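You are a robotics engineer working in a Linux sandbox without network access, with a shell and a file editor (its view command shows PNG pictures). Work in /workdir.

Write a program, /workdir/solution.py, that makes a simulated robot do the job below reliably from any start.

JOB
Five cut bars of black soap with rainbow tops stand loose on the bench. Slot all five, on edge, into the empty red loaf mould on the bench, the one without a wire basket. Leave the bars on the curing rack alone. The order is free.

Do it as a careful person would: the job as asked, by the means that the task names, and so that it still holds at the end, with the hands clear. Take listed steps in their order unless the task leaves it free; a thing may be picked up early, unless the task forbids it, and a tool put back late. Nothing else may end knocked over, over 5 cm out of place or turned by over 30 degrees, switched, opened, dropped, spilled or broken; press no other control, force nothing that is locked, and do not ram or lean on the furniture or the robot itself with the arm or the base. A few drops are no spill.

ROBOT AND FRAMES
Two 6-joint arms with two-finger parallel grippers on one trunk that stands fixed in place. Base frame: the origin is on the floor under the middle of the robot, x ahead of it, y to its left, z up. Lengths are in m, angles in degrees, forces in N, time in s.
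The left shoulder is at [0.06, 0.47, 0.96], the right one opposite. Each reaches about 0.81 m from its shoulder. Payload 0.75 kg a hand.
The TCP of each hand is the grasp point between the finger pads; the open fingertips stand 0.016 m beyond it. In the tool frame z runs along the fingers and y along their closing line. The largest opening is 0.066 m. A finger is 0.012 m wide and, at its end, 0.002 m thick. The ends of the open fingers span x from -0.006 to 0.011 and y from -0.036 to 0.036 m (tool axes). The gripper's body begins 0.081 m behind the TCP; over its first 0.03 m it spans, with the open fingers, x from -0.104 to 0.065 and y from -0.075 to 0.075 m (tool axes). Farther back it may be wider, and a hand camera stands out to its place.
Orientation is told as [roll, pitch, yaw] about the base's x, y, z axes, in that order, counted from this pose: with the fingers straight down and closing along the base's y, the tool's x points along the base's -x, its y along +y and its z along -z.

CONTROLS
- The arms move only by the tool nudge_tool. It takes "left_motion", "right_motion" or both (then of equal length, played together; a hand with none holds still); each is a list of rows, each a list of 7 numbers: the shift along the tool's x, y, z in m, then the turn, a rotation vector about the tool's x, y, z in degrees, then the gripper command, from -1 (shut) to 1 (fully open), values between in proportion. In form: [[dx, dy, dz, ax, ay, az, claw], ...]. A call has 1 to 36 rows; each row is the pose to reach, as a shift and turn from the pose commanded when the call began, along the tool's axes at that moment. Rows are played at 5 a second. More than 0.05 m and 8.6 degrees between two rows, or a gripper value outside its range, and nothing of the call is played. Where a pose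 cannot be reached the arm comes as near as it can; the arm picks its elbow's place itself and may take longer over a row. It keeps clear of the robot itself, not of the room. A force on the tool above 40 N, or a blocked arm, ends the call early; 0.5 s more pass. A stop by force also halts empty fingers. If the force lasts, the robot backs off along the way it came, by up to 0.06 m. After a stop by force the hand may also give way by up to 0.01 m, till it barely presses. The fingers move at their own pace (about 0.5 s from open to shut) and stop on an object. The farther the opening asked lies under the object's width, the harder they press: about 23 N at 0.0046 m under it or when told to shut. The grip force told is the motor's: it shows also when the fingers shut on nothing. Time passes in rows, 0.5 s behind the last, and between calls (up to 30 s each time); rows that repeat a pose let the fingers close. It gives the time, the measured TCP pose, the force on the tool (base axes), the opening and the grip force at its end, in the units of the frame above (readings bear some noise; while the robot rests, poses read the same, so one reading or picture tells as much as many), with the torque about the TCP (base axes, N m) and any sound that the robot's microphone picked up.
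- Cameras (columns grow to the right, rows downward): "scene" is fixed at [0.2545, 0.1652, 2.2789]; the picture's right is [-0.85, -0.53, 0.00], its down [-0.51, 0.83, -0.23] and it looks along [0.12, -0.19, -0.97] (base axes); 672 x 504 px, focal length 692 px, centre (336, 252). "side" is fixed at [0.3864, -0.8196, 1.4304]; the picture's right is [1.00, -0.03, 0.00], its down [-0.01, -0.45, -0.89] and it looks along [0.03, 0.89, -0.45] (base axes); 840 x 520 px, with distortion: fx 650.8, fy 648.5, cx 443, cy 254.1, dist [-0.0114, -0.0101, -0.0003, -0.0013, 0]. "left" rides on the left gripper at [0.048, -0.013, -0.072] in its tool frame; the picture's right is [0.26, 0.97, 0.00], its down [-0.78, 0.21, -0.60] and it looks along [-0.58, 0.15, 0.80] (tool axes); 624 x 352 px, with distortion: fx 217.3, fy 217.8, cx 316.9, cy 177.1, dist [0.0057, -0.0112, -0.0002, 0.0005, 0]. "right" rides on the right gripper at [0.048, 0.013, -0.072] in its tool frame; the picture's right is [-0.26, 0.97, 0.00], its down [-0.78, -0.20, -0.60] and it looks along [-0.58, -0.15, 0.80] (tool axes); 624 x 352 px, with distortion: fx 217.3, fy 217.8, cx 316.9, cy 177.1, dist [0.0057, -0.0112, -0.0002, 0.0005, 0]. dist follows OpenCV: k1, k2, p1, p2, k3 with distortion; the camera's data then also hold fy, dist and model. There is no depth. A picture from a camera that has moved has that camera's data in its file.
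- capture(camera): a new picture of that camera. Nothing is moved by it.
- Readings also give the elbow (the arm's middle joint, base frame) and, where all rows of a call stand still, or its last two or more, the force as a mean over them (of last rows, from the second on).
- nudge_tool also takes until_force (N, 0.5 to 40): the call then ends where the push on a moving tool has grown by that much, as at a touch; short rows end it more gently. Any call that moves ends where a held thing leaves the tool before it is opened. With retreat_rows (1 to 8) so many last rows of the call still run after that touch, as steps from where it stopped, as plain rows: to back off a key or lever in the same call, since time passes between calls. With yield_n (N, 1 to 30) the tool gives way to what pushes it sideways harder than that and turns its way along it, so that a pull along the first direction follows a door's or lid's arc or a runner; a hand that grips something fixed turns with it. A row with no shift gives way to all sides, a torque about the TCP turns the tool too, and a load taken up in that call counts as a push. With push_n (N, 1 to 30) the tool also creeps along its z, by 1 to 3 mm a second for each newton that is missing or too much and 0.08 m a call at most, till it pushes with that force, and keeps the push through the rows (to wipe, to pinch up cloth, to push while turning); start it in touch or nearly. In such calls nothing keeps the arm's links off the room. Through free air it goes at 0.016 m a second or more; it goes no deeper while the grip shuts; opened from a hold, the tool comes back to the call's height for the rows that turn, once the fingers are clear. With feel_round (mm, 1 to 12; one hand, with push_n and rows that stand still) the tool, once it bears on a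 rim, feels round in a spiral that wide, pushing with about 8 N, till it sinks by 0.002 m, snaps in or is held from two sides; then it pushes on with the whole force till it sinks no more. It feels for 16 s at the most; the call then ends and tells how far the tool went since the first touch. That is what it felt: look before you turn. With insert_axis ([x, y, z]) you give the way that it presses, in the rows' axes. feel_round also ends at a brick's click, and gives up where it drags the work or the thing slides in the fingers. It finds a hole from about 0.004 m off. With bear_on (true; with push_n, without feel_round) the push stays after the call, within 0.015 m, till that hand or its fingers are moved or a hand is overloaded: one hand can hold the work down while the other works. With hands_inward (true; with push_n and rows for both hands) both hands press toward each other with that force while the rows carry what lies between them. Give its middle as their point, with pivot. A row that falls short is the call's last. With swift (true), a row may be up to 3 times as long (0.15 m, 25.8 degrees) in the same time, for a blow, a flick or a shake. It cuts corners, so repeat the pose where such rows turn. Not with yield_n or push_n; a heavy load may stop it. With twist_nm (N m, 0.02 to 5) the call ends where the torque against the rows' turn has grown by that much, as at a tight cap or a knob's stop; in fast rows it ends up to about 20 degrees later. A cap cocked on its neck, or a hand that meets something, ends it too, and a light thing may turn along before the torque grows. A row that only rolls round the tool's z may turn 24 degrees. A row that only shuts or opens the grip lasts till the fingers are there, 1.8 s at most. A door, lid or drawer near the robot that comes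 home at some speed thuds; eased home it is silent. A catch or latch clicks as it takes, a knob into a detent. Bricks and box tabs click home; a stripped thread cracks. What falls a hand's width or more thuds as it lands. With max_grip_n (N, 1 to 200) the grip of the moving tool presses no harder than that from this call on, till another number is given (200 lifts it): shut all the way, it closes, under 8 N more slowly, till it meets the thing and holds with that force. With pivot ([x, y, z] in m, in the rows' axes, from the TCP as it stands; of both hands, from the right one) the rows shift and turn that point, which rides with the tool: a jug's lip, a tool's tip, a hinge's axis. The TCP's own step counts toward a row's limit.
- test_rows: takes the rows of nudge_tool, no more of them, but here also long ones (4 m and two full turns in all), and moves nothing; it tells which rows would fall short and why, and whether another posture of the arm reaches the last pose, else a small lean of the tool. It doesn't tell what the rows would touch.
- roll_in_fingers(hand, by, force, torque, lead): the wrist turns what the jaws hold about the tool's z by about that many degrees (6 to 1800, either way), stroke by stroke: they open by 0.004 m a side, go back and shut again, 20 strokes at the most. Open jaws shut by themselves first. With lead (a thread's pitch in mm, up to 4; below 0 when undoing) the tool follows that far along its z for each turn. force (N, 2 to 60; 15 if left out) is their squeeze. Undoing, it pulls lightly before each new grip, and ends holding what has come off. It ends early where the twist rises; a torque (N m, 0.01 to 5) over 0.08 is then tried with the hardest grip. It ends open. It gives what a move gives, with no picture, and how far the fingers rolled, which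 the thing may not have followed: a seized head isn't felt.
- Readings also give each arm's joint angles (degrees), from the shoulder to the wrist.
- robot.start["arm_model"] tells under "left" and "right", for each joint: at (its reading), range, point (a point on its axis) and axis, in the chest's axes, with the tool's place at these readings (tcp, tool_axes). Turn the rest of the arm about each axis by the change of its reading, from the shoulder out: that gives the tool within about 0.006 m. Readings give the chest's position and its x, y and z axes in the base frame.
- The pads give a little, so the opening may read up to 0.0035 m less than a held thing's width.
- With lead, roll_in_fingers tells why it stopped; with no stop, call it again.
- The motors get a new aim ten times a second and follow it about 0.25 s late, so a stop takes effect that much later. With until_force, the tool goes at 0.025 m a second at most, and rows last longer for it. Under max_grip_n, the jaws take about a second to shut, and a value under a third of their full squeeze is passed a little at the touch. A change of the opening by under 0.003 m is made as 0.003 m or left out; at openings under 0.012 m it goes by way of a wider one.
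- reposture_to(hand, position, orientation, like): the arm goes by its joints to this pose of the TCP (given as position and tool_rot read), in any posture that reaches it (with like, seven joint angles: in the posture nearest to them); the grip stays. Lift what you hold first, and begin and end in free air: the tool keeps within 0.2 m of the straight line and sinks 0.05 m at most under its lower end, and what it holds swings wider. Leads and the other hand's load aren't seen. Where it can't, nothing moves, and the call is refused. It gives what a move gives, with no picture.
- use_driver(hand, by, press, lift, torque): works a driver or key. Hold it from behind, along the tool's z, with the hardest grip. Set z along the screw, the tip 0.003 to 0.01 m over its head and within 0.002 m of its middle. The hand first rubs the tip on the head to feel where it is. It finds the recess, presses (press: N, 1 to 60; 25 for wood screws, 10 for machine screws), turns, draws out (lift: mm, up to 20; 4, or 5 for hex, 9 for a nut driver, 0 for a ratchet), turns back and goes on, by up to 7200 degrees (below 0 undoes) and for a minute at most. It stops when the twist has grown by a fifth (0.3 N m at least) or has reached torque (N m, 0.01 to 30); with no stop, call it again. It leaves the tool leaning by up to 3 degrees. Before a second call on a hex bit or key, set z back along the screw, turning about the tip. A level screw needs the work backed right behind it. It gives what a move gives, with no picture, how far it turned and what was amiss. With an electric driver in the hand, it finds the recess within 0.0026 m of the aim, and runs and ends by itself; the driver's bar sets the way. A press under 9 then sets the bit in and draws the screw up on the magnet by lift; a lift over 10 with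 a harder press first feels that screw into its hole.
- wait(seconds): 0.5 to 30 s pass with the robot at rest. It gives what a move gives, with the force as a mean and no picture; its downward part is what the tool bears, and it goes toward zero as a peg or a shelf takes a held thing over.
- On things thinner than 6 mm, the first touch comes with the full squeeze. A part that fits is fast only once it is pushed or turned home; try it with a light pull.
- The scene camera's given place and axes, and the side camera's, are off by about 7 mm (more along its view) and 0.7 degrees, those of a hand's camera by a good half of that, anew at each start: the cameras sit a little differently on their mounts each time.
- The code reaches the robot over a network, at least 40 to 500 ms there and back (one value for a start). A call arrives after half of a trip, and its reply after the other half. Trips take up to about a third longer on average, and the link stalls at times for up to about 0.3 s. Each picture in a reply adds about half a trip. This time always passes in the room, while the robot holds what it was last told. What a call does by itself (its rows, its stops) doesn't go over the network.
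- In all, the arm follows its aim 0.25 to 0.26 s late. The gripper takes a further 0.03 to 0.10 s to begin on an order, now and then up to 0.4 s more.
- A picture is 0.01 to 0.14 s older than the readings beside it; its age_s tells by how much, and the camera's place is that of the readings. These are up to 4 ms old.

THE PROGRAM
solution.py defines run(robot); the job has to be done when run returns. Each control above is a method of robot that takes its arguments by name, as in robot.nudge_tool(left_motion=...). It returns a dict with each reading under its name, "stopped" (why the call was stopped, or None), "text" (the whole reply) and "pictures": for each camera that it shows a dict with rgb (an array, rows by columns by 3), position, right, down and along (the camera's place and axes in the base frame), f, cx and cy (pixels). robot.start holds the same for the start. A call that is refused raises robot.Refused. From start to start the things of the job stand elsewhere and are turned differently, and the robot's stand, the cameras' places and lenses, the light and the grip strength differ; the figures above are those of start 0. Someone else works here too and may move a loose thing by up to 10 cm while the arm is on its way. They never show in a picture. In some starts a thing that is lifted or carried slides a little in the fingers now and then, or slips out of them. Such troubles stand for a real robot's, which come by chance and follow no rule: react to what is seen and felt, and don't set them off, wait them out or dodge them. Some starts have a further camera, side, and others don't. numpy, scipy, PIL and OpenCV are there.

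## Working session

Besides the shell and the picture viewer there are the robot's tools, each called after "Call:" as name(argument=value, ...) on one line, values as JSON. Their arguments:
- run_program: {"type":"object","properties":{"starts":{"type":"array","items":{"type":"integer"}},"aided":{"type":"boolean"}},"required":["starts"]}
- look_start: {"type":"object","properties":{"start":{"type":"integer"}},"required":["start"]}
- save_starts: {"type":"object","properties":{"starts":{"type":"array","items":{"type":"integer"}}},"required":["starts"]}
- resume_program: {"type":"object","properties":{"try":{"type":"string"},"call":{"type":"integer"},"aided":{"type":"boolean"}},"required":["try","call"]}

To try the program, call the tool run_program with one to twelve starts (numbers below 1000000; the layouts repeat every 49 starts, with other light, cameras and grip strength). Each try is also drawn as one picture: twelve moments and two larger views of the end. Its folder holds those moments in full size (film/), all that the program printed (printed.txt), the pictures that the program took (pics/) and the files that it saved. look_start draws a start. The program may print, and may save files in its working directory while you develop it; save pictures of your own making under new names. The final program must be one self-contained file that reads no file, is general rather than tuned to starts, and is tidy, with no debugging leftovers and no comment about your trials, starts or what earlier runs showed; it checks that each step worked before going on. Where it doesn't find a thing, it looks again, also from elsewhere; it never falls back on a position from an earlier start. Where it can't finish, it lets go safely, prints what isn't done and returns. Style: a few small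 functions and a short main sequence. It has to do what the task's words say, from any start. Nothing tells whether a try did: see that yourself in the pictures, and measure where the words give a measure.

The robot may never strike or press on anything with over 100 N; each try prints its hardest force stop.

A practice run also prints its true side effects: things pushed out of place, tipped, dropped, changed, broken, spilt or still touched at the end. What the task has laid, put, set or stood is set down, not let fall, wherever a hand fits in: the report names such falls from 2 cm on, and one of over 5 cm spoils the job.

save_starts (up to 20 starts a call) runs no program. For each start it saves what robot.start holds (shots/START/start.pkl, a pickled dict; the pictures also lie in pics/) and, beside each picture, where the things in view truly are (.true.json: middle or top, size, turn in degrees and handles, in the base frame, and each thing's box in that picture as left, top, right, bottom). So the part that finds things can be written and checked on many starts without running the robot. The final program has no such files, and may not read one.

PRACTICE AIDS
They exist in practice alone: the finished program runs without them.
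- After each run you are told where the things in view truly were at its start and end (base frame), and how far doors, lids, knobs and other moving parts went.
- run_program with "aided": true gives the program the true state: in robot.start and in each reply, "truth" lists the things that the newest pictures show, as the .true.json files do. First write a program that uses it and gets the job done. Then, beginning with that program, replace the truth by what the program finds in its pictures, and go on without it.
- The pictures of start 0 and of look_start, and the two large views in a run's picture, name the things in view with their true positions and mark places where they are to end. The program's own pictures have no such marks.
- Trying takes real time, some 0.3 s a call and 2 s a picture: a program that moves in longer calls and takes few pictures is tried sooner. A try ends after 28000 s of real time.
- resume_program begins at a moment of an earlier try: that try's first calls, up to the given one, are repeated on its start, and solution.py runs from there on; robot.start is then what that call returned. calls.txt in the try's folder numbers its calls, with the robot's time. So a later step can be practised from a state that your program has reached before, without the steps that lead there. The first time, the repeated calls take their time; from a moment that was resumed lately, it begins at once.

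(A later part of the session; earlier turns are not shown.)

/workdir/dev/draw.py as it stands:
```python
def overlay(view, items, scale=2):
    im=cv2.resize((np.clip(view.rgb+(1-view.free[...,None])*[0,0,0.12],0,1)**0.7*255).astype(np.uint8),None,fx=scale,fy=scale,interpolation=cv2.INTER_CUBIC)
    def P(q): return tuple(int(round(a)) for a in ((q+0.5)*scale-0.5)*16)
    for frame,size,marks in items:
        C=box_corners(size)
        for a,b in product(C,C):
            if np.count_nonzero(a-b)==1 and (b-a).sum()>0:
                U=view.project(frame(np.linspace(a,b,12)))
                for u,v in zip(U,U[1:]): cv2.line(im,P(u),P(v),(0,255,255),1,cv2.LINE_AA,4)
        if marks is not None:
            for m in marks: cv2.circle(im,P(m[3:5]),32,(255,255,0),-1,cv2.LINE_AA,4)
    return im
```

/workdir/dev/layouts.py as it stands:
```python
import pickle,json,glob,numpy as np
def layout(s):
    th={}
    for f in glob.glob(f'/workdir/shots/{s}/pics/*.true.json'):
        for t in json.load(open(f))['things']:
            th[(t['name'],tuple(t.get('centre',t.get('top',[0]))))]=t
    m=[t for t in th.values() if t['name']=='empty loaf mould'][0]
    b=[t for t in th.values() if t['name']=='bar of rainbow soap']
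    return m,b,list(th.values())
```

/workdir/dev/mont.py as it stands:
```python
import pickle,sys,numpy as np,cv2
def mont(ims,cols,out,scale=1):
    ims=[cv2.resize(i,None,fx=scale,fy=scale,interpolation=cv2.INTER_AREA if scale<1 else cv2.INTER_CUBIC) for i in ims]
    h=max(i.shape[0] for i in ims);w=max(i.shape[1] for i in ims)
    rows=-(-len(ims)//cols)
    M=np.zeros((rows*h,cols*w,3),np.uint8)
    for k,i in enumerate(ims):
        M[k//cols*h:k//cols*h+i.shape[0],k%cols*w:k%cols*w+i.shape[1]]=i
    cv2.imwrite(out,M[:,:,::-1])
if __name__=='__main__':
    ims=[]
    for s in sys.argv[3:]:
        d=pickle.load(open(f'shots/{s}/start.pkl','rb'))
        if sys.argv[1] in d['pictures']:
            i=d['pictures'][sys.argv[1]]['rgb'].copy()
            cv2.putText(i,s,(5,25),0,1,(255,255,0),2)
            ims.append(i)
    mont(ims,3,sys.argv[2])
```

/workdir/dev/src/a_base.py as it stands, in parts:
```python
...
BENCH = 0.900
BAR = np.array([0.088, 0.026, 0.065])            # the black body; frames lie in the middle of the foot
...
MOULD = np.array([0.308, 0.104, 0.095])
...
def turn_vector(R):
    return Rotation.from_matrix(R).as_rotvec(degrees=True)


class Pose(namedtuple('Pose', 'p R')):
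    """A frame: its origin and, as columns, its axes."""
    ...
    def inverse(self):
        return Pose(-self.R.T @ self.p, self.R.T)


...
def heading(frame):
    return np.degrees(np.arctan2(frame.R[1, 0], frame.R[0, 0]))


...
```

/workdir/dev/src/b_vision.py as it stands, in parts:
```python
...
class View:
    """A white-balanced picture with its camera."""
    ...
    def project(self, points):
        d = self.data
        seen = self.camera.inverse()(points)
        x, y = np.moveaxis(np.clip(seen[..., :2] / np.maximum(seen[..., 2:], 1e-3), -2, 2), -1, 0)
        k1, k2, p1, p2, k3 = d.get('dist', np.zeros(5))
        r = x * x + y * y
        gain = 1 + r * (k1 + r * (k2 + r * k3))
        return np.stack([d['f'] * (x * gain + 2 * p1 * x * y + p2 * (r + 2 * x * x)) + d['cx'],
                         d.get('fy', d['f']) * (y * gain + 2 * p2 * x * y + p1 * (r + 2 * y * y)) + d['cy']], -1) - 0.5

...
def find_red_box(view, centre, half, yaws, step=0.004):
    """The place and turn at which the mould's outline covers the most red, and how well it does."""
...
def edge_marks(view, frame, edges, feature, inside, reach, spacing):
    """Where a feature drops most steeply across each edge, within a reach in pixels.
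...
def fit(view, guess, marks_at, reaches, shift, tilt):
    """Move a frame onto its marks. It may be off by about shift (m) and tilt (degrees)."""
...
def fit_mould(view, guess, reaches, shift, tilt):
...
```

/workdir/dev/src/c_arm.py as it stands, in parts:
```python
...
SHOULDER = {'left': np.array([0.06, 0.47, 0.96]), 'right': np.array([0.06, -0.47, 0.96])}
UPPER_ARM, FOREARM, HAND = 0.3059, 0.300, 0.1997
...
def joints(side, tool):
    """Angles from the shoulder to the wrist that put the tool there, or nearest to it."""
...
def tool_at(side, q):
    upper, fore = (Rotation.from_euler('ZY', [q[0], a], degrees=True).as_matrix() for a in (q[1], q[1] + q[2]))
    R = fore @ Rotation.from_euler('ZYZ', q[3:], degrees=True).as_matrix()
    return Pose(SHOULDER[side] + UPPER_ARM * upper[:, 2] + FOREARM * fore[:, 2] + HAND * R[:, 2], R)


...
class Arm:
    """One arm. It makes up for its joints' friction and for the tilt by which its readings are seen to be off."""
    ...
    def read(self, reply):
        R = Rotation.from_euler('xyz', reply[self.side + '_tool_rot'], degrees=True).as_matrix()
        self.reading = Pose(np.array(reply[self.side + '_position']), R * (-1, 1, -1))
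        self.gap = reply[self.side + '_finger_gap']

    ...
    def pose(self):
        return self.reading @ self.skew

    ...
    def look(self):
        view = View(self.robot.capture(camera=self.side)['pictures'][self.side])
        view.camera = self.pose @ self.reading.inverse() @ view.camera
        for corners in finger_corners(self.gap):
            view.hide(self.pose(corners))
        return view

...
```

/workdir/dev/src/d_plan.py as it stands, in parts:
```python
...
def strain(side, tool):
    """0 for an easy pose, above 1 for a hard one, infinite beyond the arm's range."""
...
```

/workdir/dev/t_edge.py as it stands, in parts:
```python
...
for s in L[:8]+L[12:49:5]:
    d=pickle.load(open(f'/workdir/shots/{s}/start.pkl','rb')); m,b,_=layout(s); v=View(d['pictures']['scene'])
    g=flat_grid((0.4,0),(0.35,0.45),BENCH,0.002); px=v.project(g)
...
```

Call:
run_program(starts=[22,5,18], aided=true)

```text
start 22: the program ran to its end; ended at 194 s after 102 calls; force stops 0; side effects: none; picture: runs/011_start22/film.png
truly, at the start (base frame, m): bar of rainbow soap middle [0.341, 0.165, 0.936], turned -17.0 degrees; spare mould top [0.329, -0.012, 0.906], turned -180.0 degrees; bar of rainbow soap middle [0.288, -0.218, 0.936], turned -65.0 degrees; bar of rainbow soap middle [0.477, 0.128, 0.936], turned 166.0 degrees; bar of rainbow soap middle [0.315, -0.112, 0.936], turned -19.0 degrees; bar of rainbow soap middle [0.427, -0.262, 0.936], turned 26.0 degrees; empty loaf mould middle [0.329, -0.012, 0.947], turned -180.0 degrees; pink spatula spoon middle [0.562, 0.258, 0.904], turned -47.0 degrees; cup of green batter middle [0.67, -0.325, 0.95], turned -80.0 degrees
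truly, at the end (base frame, m): bar of rainbow soap middle [0.341, 0.165, 0.936], turned -17.0 degrees; spare mould top [0.329, -0.012, 0.906], turned -180.0 degrees; bar of rainbow soap middle [0.288, -0.218, 0.936], turned -65.0 degrees; bar of rainbow soap middle [0.477, 0.128, 0.936], turned 166.0 degrees; bar of rainbow soap middle [0.315, -0.112, 0.936], turned -19.0 degrees; bar of rainbow soap middle [0.427, -0.262, 0.936], turned 26.0 degrees; batch card middle [0.305, 0.995, 0.9], turned 0.0 degrees; key of the stick blender middle [0.545, 0.71, 1.208], slid to -0.0 (shut 0.0, open 0.003); stick blender middle [0.57, 0.71, 1.07], turned -90.0 degrees; rubber stamp middle [0.44, 0.995, 0.939], turned -90.0 degrees
truly, parts that move: key of the stick blender slides from 0 (shut) to 3 (open) mm: -0 at the start, -0 to -0 on the way, -0 at the end; dial turns from 0 (shut) to 355 (open) degrees: 0 at the start, 0 to 0 on the way, 0 at the end; kitchen scale tare button slides from 0 (shut) to 2 (open) mm: -0 at the start, -0 to -0 on the way, -0 at the end
SURVEY call 5 score 0.83 loose 5 in 0 offset [0. 0. 0.]

start 5: the program ran to its end; ended at 201 s after 104 calls; force stops 0; side effects: none; picture: runs/011_start5/film.png
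truly, at the start (base frame, m): bar of rainbow soap middle [0.329, 0.245, 0.936], turned -107.0 degrees; spare mould top [0.453, 0.034, 0.906], turned -172.0 degrees; bar of rainbow soap middle [0.369, -0.241, 0.936], turned 42.0 degrees; bar of rainbow soap middle [0.432, 0.263, 0.936], turned -90.0 degrees; bar of rainbow soap middle [0.325, -0.115, 0.936], turned -90.0 degrees; bar of rainbow soap middle [0.599, -0.166, 0.936], turned -127.0 degrees; empty loaf mould middle [0.453, 0.034, 0.947], turned -172.0 degrees; pink spatula spoon middle [0.612, 0.308, 0.904], turned -47.0 degrees
truly, at the end (base frame, m): bar of rainbow soap middle [0.329, 0.245, 0.936], turned -107.0 degrees; spare mould top [0.453, 0.034, 0.906], turned -172.0 degrees; bar of rainbow soap middle [0.369, -0.241, 0.936], turned 42.0 degrees; bar of rainbow soap middle [0.432, 0.263, 0.936], turned -90.0 degrees; bar of rainbow soap middle [0.325, -0.115, 0.936], turned -90.0 degrees; bar of rainbow soap middle [0.599, -0.166, 0.936], turned -127.0 degrees; batch card middle [0.355, 1.045, 0.9], turned 0.0 degrees
truly, parts that move: kitchen scale tare button slides from 0 (shut) to 2 (open) mm: -0 at the start, -0 to -0 on the way, -0 at the end; top left drawer unit drawer slides from 0 (shut) to 475 (open) mm: 0 at the start, 0 to 0 on the way, 0 at the end; top right drawer unit drawer slides from 0 (shut) to 475 (open) mm: 0 at the start, 0 to 0 on the way, 0 at the end; microwave door turns from 0 (shut) to 100 (open) degrees: 0 at the start, 0 to 0 on the way, 0 at the end
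SURVEY call 5 score 0.83 loose 5 in 0 offset [0. 0. 0.]

start 18: the program ran to its end; ended at 190 s after 104 calls; force stops 0; side effects: none; picture: runs/011_start18/film.png
truly, at the start (base frame, m): bar of rainbow soap middle [0.364, 0.257, 0.936], turned -105.0 degrees; spare mould top [0.385, 0.0, 0.906], turned 0.0 degrees; bar of rainbow soap middle [0.352, -0.262, 0.936], turned 173.0 degrees; bar of rainbow soap middle [0.444, 0.13, 0.936], turned 173.0 degrees; bar of rainbow soap middle [0.262, -0.093, 0.936], turned 166.0 degrees; bar of rainbow soap middle [0.4, -0.177, 0.936], turned -104.0 degrees; empty loaf mould middle [0.385, 0.0, 0.947], turned 0.0 degrees; pink spatula spoon middle [0.562, 0.258, 0.904], turned -47.0 degrees
truly, at the end (base frame, m): bar of rainbow soap middle [0.364, 0.257, 0.936], turned -105.0 degrees; spare mould top [0.385, 0.0, 0.906], turned 0.0 degrees; bar of rainbow soap middle [0.352, -0.262, 0.936], turned 173.0 degrees; bar of rainbow soap middle [0.444, 0.13, 0.936], turned 173.0 degrees; bar of rainbow soap middle [0.262, -0.093, 0.936], turned 166.0 degrees; bar of rainbow soap middle [0.4, -0.177, 0.936], turned -104.0 degrees; batch card middle [0.305, 0.995, 0.9], turned 0.0 degrees
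truly, parts that move: dial turns from 0 (shut) to 355 (open) degrees: 0 at the start, 0 to 0 on the way, 0 at the end; kitchen scale tare button slides from 0 (shut) to 2 (open) mm: -0 at the start, -0 to -0 on the way, -0 at the end; microwave door turns from 0 (shut) to 100 (open) degrees: 0 at the start, 0 to 0 on the way, 0 at the end
SURVEY call 5 score 0.79 loose 5 in 0 offset [0. 0. 0.]
```

```bash
cd /workdir/dev; cat > t_cal.py <<'EOF'
import sys,pickle,time,glob
exec(''.join(open('/workdir/dev/'+f).read() for f in ('src/a_base.py','src/b_vision.py','src/c_arm.py','draw.py','spy.py')))
from mont import mont
from layouts import layout
out={}
for s in (22,5,18):
    log=pickle.load(open('/workdir/runs/011_start%d/log.pkl'%s,'rb')); m=layout(s)[0]; M=pose((*m['centre'][:2],BENCH),Z*m['yaw'])
    class Fake:
        start=log[0][2]
        def capture(s,camera): return s.r
    f=Fake(); arms={k:Arm(f,k) for k in SHOULDER}; ims=[]; prevq={}
    for i,(n,k,r) in enumerate(log):
        if 'right_position' in r:
            for a in arms.values(): prevq[a.side]=joints(a.side,a.reading); a.read(r)
        if n=='capture' and k['camera']!='scene':
            arm=arms[k['camera']]; f.r=r; v=arm.look()
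            g,sc=find_red_box(v,M.p,(0.06,0.06),m['yaw']+np.arange(-12,13,2))
            seen,mk=fit_mould(v,g,(24,16,10,6,3,2),0.02,4)
            q=joints(arm.side,arm.reading)
            out.setdefault((s,arm.side),[]).append(dict(q=q,way=np.sign(q-prevq[arm.side]),reading=tuple(arm.reading),cam=tuple(v.camera),seen=tuple(seen),M=tuple(M),marks=mk,data={a:b for a,b in v.data.items() if a!='rgb'}))
            if len(ims)<12 and i%4==0: ims.append(overlay(v,[(seen,MOULD,mk)],1))
    if s==5: mont(ims,3,'/tmp/z.png',1)
pickle.dump(out,open('cal.pkl','wb'))
EOF
python3 t_cal.py
cat > t_cal2.py <<'EOF'
import sys,pickle
exec(''.join(open('/workdir/dev/'+f).read() for f in ('src/a_base.py','src/b_vision.py','src/c_arm.py','draw.py','spy.py')))
from scipy.optimize import least_squares
np.set_printoptions(suppress=True,precision=1,linewidth=170)
out=pickle.load(open('cal.pkl','rb'))
def torque(side,q):
    E=lambda q:(lambda T:1.0*T(-Z*0.1)[2]+0.8*T(-Z*HAND)[2]+1.5*UPPER_ARM*np.cos(np.radians(q[1])))(tool_at(side,q))
    return np.array([E(q)-E(q+d) for d in np.eye(6)*0.01])/np.radians(0.01)*9.8
for (s,side),D in out.items():
    D=[d for d in D if len(d['marks'])>70]
    for d in D:
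        d['R']=Pose(*d['reading']); d['mount']=d['R'].inverse()@Pose(*d['cam']); d['true']=Pose(*d['M'])@Pose(*d['seen']).inverse()@Pose(*d['cam']); d['tq']=torque(side,d['q'])
    def res(x,mode):
        o=[]
        for d in D:
            dq=x[:6].copy()
            if 's' in mode: dq+=x[12:18]*d['tq']*0.3
            if 'b' in mode: dq+=x[18:24]*np.tanh(d['tq']/0.1)
            if 'w' in mode: dq+=x[24:30]*d['way']
            if 'g' in mode: dq+=x[30:36]*(d['q']-np.mean([e['q'] for e in D],0))/60
            C=tool_at(side,d['q']+dq)@tool_at(side,d['q']).inverse()@d['R']@d['mount']@pose(x[6:9]*0.002,x[9:12]*0.3)
            P=Pose(*d['M']); e=(C@d['true'].inverse()@P); e=P.inverse()@e
            o.append([*(e(Z*0.095)-Z*0.095)*1e3/1.5,*turn_vector(e.R)/0.3])
        return np.array(o)
    print(s,side,len(D),'raw rms',np.sqrt((res(np.zeros(36),'')**2).mean(0))*([1.5]*3+[.3]*3))
    for mode in ('','s','b','w','g','sbwg'):
        r=least_squares(lambda x:np.r_[res(x,mode).ravel(),x/2],np.zeros(36),loss='soft_l1')
        e=res(r.x,mode)*([1.5]*3+[.3]*3)
        print('   %-5s'%mode,'mad',np.median(abs(e),0)*1.48,'dq',r.x[:6],{'s':r.x[12:18],'b':r.x[18:24],'w':r.x[24:30],'g':r.x[30:36]}.get(mode,''))
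EOF
python3 t_cal2.py
```

```text
22 left 7 raw rms [ 6.4 10.6 13.5  2.9  1.   2.3]
         mad [1.1 1.4 0.4 0.3 0.1 0.1] dq [ 0.6 -0.3  0.2 -1.7 -1.5 -1.3] 
   s     mad [1.  1.3 0.3 0.3 0.1 0.1] dq [ 0.6 -0.4  0.3 -1.9 -1.3 -1.3] [ 0.  -0.  -0.   1.5 -0.8  0. ]
   b     mad [1.  1.4 0.3 0.3 0.1 0.1] dq [ 0.6 -0.2  0.1 -1.9 -0.5 -1.3] [-0.  -0.2  0.1  0.3 -1.   0. ]
   w     mad [0.8 0.5 0.4 0.3 0.1 0.2] dq [ 0.7 -0.4  0.2 -1.9 -1.5 -0.7] [ 0.1  0.1  0.1 -0.  -0.  -0.7]
   g     mad [0.7 1.2 0.4 0.3 0.1 0.3] dq [ 0.5 -0.8  0.3 -1.7 -1.2 -1.6] [ 0.7  0.4  0.2 -0.3  0.4  0.2]
   sbwg  mad [0.4 1.2 0.2 0.3 0.1 0.2] dq [ 0.5 -0.3  0.  -1.6 -0.7 -0.8] 
22 right 13 raw rms [ 5.6  4.1 15.9  3.2  3.1  2.8]
         mad [0.7 1.8 1.4 0.3 0.2 0.2] dq [ 1.2  0.3 -0.3 -3.9 -0.3  2.4] 
   s     mad [1.1 1.3 2.  0.2 0.3 0.3] dq [ 1.1  2.  -0.5 -3.8 -0.   2.2] [-0.  -0.5 -0.1  0.3  0.8  0. ]
   b     mad [1.2 1.8 1.5 0.3 0.2 0.2] dq [ 1.2  0.1 -0.2 -3.3 -0.5  2.4] [-0.   0.1 -0.2  0.8  0.3  0. ]
   w     mad [1.2 1.4 1.4 0.2 0.3 0.2] dq [ 1.4  0.7 -1.  -4.   0.1  1.3] [ 0.  -0.   0.3  0.   0.2  1.3]
   g     mad [1.2 1.1 2.  0.2 0.3 0.2] dq [ 1.1  0.5 -0.9 -3.9  0.2  2.3] [ 0.2 -1.7 -0.3 -0.  -0.4 -0.2]
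   sbwg  mad [1.4 1.  1.8 0.2 0.3 0.1] dq [ 1.2  0.4 -0.2 -2.9  0.1  1.3] 
5 left 11 raw rms [ 7.5 18.4 11.8  2.3  4.7  2. ]
         mad [1.1 1.2 0.7 0.9 0.9 0.3] dq [ 2.2  0.2 -0.2 -3.6  3.2 -0.7] 
   s     mad [1.3 1.6 1.7 0.7 0.9 0.3] dq [ 2.3  0.8 -1.  -3.6  3.5 -0.7] [ 0.  -0.2  0.3  0.8 -2.   0. ]
   b     mad [1.5 1.5 0.9 0.9 1.  0.3] dq [ 2.2  0.2 -0.1 -3.5  3.2 -0.7] [ 0.   0.2 -0.1 -0.  -0.2  0. ]
   w     mad [0.9 1.2 1.6 0.7 1.1 0.3] dq [ 2.2  0.4 -0.4 -3.5  3.2 -0.7] [-0.  -0.1  0.   0.   0.1 -0.1]
   g     mad [0.7 1.2 1.7 0.5 0.9 0.4] dq [ 2.3  0.7 -0.9 -3.6  3.7 -0.7] [-0.8 -0.4  0.4 -1.3  1.1  0.1]
   sbwg  mad [1.2 0.9 2.5 0.5 0.7 0.3] dq [ 2.3 -0.4 -1.  -3.6  3.9 -0.7] 
5 right 9 raw rms [1.4 2.1 4.6 1.  0.5 0.5]
         mad [1.  1.4 0.7 0.5 0.2 0.3] dq [-0.1 -0.6  0.7  0.2 -0.8 -0.1] 
   s     mad [0.7 1.3 0.8 0.6 0.2 0.3] dq [-0.  -0.7  0.8  0.2 -0.7 -0.1] [ 0.   0.  -0.   0.9 -0.6  0. ]
   b     mad [0.6 1.5 0.6 0.6 0.1 0.3] dq [-0.1 -0.3  0.4  0.2 -0.7 -0.1] [ 0.  -0.3  0.4  0.1 -0.2  0. ]
   w     mad [1.2 1.5 0.5 0.5 0.2 0.3] dq [-0.  -0.5  0.7  0.2 -0.8 -0. ] [-0.  0.  0. -0.  0. -0.]
   g     mad [1.2 0.7 1.  0.5 0.3 0.3] dq [-0.2 -0.9  0.8  0.2 -0.4 -0.2] [ 1.1  0.7  0.4 -0.1  0.4 -0. ]
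   sbwg  mad [1.1 1.4 0.9 0.5 0.4 0.3] dq [-0.1 -0.6  0.2  0.3 -0.6 -0.1] 
18 left 11 raw rms [ 9.3  9.9 11.3  2.4  0.9  1.5]
         mad [1.1 0.7 1.4 0.2 0.2 0.1] dq [-0.2 -0.2  0.8  2.1  0.3 -1.8] 
   s     mad [1.  0.6 1.1 0.2 0.1 0.1] dq [-0.3  0.2 -1.2  2.1  0.4 -1.9] [-0.  -0.1  1.1  0.1  0.   0. ]
   b     mad [0.9 0.7 1.4 0.2 0.2 0.1] dq [-0.2 -0.1  0.4  2.1  0.2 -1.8] [ 0.  -0.1  0.4 -0.1  0.1  0. ]
   w     mad [0.7 0.8 0.6 0.2 0.1 0.1] dq [-0.2 -0.1  0.5  2.1  0.5 -0.9] [-0.   0.   0.1  0.  -0.1 -0.9]
   g     mad [0.7 0.5 0.9 0.2 0.1 0. ] dq [-0.2  0.1  0.1  2.1  0.8 -1.9] [ 0.1 -0.   0.5  0.1 -0.3  0.1]
   sbwg  mad [0.7 0.4 0.8 0.2 0.2 0.1] dq [-0.1 -0.2 -0.2  2.1  1.1 -0.9] 
18 right 8 raw rms [4.3 2.4 3.  1.5 2.  2.3]
         mad [0.4 1.1 1.1 0.4 0.2 0.2] dq [ 0.9 -0.7  0.3 -1.4 -1.   2.2] 
   s     mad [0.4 1.1 0.8 0.4 0.2 0.2] dq [ 0.8 -1.  -0.4 -1.2 -1.   2.1] [ 0.   0.1  0.5  1.1 -0.1  0. ]
   b     mad [0.5 1.  1.2 0.3 0.3 0.2] dq [ 0.9 -0.3  0.2 -1.3 -0.7  2.2] [ 0.  -0.3  0.2  0.3 -0.2  0. ]
   w     mad [1.  1.7 1.3 0.3 0.2 0.2] dq [ 1.  -0.6  0.2 -1.6 -1.   1.2] [ 0.1 -0.   0.1 -0.1  0.2  1.2]
   g     mad [0.8 0.7 1.2 0.4 0.2 0.1] dq [ 0.9 -0.8  0.4 -1.4 -0.9  2.2] [ 0.5  0.  -0.1 -0.1 -0.1 -0.1]
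   sbwg  mad [0.6 1.1 0.6 0.3 0.2 0.1] dq [ 1.  -0.7  0.1 -1.4 -0.5  1.1] 
```

View /tmp/z.png

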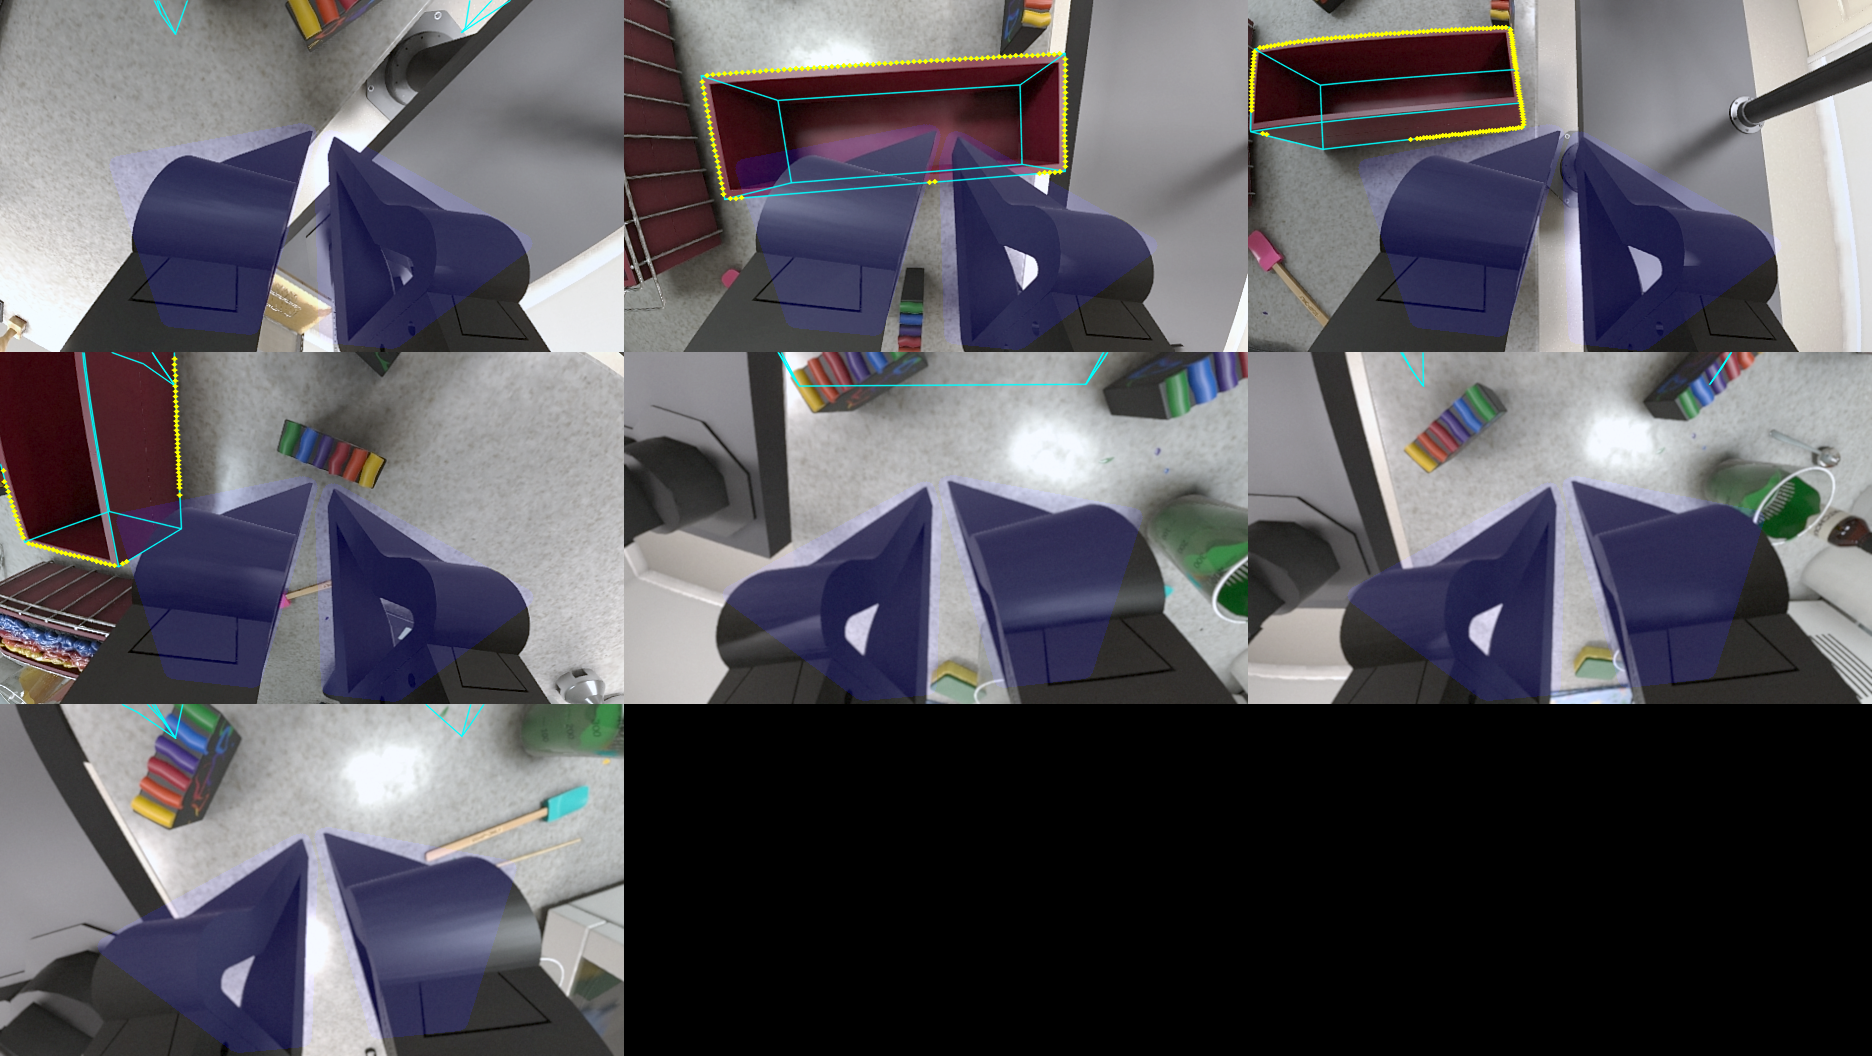

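```bash
cd /workdir/dev; python3 - <<'EOF'
p='src/b_vision.py'; s=open(p).read()
s=s.replace("np.clip(seen[..., :2] / np.maximum(seen[..., 2:], 1e-3), -2, 2)","np.clip(seen[..., :2] / np.maximum(seen[..., 2:], 1e-3), -9, 9)")
s=s.replace("        r = x * x + y * y\n","        r = np.minimum(x * x + y * y, 3)\n")
open(p,'w').write(s)
EOF
python3 t_cal.py
cat > t_cal3.py <<'EOF'
import sys,pickle
exec(''.join(open('/workdir/dev/'+f).read() for f in ('src/a_base.py','src/b_vision.py','src/c_arm.py','draw.py','spy.py')))
from scipy.optimize import least_squares
np.set_printoptions(suppress=True,precision=1,linewidth=170)
out=pickle.load(open('cal.pkl','rb')); rng=np.random.default_rng(0)
def solve(side,S):
    def misses(e):
        seen=[tool_at(side,q+e)@t for q,t in S]
        return np.r_[e/[1,1,1,2.5,2.5,2.5],np.ravel([(*(s.R[:2,2]/0.006),(s(Z*MOULD[2])[2]-BENCH-MOULD[2])/0.003) for s in seen])]
    return least_squares(misses,np.zeros(6),loss='soft_l1').x
for (s,side),D in out.items():
    D=[d for d in D if len(d['marks'])>70]
    S=[(d['q'],Pose(*d['reading']).inverse()@Pose(*d['seen'])) for d in D]
    e=solve(side,S); print(s,side,len(S),'all',e)
    for d,(q,t) in zip(D,S):
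        P=tool_at(side,q+e)@t
        if s==5 and side=='left': print('    ',np.round(q),len(d['marks']),np.degrees(P.R[:2,2]),((P(Z*MOULD[2])-Pose(*d['M'])(Z*MOULD[2]))*1e3),'%.1f'%((heading(P)-heading(Pose(*d['M']))+90)%180-90))
    for K in (1,2,3,4):
        E=[]
        for _ in range(15):
            idx=rng.choice(len(S),K,replace=False); ek=solve(side,[S[i] for i in idx])
            for _ in range(10):
                T=pose((rng.uniform(0.3,0.5),rng.uniform(-0.1,0.3)*np.sign(SHOULDER[side][1]),0.96),Z*rng.uniform(0,360))@pose(rotation=Y*205)
                if strain(side,T)<2 if 'strain' in dir() else True:
                    q=joints(side,T); a,b=tool_at(side,q+e),tool_at(side,q+ek)
                    E.append(np.degrees(np.arccos(min(1,(a.R.T@Z)@(b.R.T@Z)))))
        print('   K',K,'tilt err median %.2f 90%% %.2f'%(np.median(E),np.percentile(E,90)),end=';')
    print()
EOF
python3 t_cal3.py
```

```text
22 left 7 all [ 0.  -0.3  0.1 -2.2 -1.9 -1.4]
   K 1 tilt err median 0.85 90% 1.18;   K 2 tilt err median 0.75 90% 1.29;   K 3 tilt err median 0.34 90% 1.05;   K 4 tilt err median 0.18 90% 1.20;
22 right 13 all [-0.1  0.3  0.3 -4.2 -0.6  1.6]
   K 1 tilt err median 1.63 90% 2.26;   K 2 tilt err median 0.74 90% 7.50;   K 3 tilt err median 0.39 90% 1.92;   K 4 tilt err median 0.25 90% 0.90;
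5 left 12 all [ 0.3 -0.8 -0.2 -3.7  3.7 -2.5]
     [ -12.   29.   46.  -34.   75. -131.] 134 [ 0.3 -0. ] [-20.8 -15.1   2.3] -0.9
     [ -44.   35.   43.  -18.   80. -122.] 114 [-0.2 -0.2] [-21.7  -7.7   1.9] -0.2
     [ -30.   30.   51.  -34.   72. -116.] 116 [0.2 0. ] [-21.7 -10.7   1.7] -0.6
     [ -40.   -6.   86.  -33.   74. -113.] 158 [-0.4  0.7] [-22.   -5.7  -2. ] -0.4
     [ -25.   32.   51.  -41.   82. -101.] 131 [-0.6  0.1] [-23.4  -9.9   1.6] -0.1
     [-68.  16.  73.  15.  80.  91.] 76 [ 2.2 -0. ] [-16.4 -14.9  -2.6] -3.4
     [-71.  39.  34.  13. 111.  93.] 81 [-0.6  0.9] [-18.9 -12.2  -9. ] 0.0
     [-69.  39.  33.  14. 113.  98.] 82 [0.4 5. ] [-20.   -7.9  -6.3] -0.8
     [-65.  16.  72.  19.  92. 108.] 83 [-0.9 -0.7] [-17.1  -8.6   2.7] -0.1
     [-63.  29.  47.  15. 110. 115.] 88 [-1.1 -0.8] [-19.1  -7.5   1.8] 0.2
     [-45.   6.  74.   2.  91. 130.] 108 [-0.5 -0.3] [-17.8  -9.9   0.1] -0.1
     [-68.  33.  39.   3.  87. 151.] 92 [ 3.5 -1.1] [-23.1  -5.2  -5.9] 0.0
   K 1 tilt err median 1.70 90% 3.48;   K 2 tilt err median 1.00 90% 2.86;   K 3 tilt err median 0.72 90% 1.07;   K 4 tilt err median 0.54 90% 1.27;
5 right 9 all [-0.  -0.2  0.1  0.4 -0.6 -0. ]
   K 1 tilt err median 0.48 90% 1.02;   K 2 tilt err median 0.45 90% 1.04;   K 3 tilt err median 0.34 90% 0.52;   K 4 tilt err median 0.32 90% 0.54;
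18 left 11 all [ 0.  -0.   0.6  2.1  0.7 -1.6]
   K 1 tilt err median 0.99 90% 1.65;   K 2 tilt err median 0.54 90% 1.04;   K 3 tilt err median 0.36 90% 0.88;   K 4 tilt err median 0.18 90% 0.73;
18 right 8 all [ 0.1  0.  -0.1 -1.4 -0.8  1. ]
   K 1 tilt err median 1.23 90% 4.50;   K 2 tilt err median 0.45 90% 1.38;   K 3 tilt err median 0.41 90% 3.02;   K 4 tilt err median 0.43 90% 1.39;
```

```bash
cd /workdir/dev; cat > t_fing.py <<'EOF'
import sys,pickle
exec(''.join(open('/workdir/dev/'+f).read() for f in ('src/a_base.py','src/b_vision.py','src/c_arm.py','draw.py','spy.py')))
from scipy.optimize import least_squares
from mont import mont
np.set_printoptions(suppress=True,precision=1,linewidth=170)
V=[]
for s in range(60):
    d=pickle.load(open(f'/workdir/shots/{s}/start.pkl','rb'))
    class F: start=d
    for side in SHOULDER:
        a=Arm(F,side); v=View(d['pictures'][side]); v.camera=a.reading.inverse()@v.camera; v.dark=-cv2.GaussianBlur(v.rgb.min(2),(0,0),0.7); V.append((s,side,v,a.gap))
def edges(g,gap):
    A=np.array([[g[0],g[1],12],[g[2],g[3],-20]])/1e3; B=np.array([[g[4],g[5],12],[g[6],g[7],-20]])/1e3
    return [(*((E+Y*gap/2)*(1,sg,1)),np.array(o)*(1,sg,1)) for sg in (1,-1) for E,o in ((A,(1,1,0)),(B,(-1,-1,0)))]
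g=np.array([7,4,16,17,-7,0,-18,3.])
for it in range(3):
    R=[]
    for s,side,v,gap in V:
        f,mk=fit(v,pose(),lambda f,r:edge_marks(v,f,edges(g,gap),v.dark,np.ones_like(v.dark),r,0.003),(14,8,4,2) if it else (14,10,8),0.003,0.3); R.append((f,mk))
    def res(gg):
        o=[]
        for (s,side,v,gap),(f,mk) in zip(V,R):
            for (a,b,_),(a2,b2,_) in zip(edges(g,gap),edges(gg,gap)):
                t=(mk[:,2]-a[2])/(b[2]-a[2]); on=np.linalg.norm(a+np.outer(t,b-a)-mk[:,:3],axis=1)<1e-6
                o.append(((v.project((f if it and 0 else Pose(f.p-mean,f.R))(a2+np.outer(t[on],b2-a2)))-mk[on,3:5])*mk[on,5:]).sum(1))
        return np.r_[np.concatenate(o),(gg-g)*0.3]
    mean=np.mean([f.p for f,_ in R],0)*(1,0,1)
    P=np.array([f.p*1e3 for f,_ in R]); n=np.array([len(m) for _,m in R])
    print(it,g,'left',P[0::2].mean(0),P[0::2].std(0),'right',P[1::2].mean(0),P[1::2].std(0),'marks',np.percentile(n,[5,25,50,95]))
    g=least_squares(res,g,loss='soft_l1').x
print(g,[(s,side,np.round(f.p*1e3,1),len(mk)) for (s,side,v,gap),(f,mk) in zip(V,R) if s in (22,5,18)])
mont([overlay(V[i][2],[(R[i][0],BAR*0.001,R[i][1])])[150:600,250:1000] for i in (0,1,10,11,44,45)],2,'/tmp/z.png',1)
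EOF
python3 t_fing.py
```

```text
0 [  7.   4.  16.  17.  -7.   0. -18.   3.] left [ 2.6 -0.1 -5.2] [2.6 1.8 5.3] right [ 2.  -0.4 -3.4] [2.9 2.4 4. ] marks [22.9 28.  32.5 43. ]
1 [  9.4   0.7  15.7  17.   -3.3  -0.2 -13.9   2.4] left [ 1.3 -0.4 -3.2] [2.7 1.9 4. ] right [ 0.8 -0.  -1.4] [3.2 2.3 4.1] marks [19.  28.8 35.  47. ]
2 [ 10.1   0.1  16.3  15.2  -1.3  -0.5 -12.1   2.3] left [ 0.5 -0.5 -1.4] [2.7 1.9 3.8] right [0.1 0.2 0.1] [3.2 2.3 4. ] marks [20. 28. 34. 46.]
[ 10.    0.6  16.6  14.5  -0.6  -0.6 -11.6   2.3] [(5, 'left', array([-1.5,  0.8,  4.5]), 27), (5, 'right', array([-0.8, -0.8,  3.2]), 22), (18, 'left', array([ 3.6,  2.6, -7.2]), 32), (18, 'right', array([ 1.1,  0.7, -1.2]), 21), (22, 'left', array([-0. , -5. , -1.6]), 32), (22, 'right', array([-1.7,  1.1, -4. ]), 47)]
```

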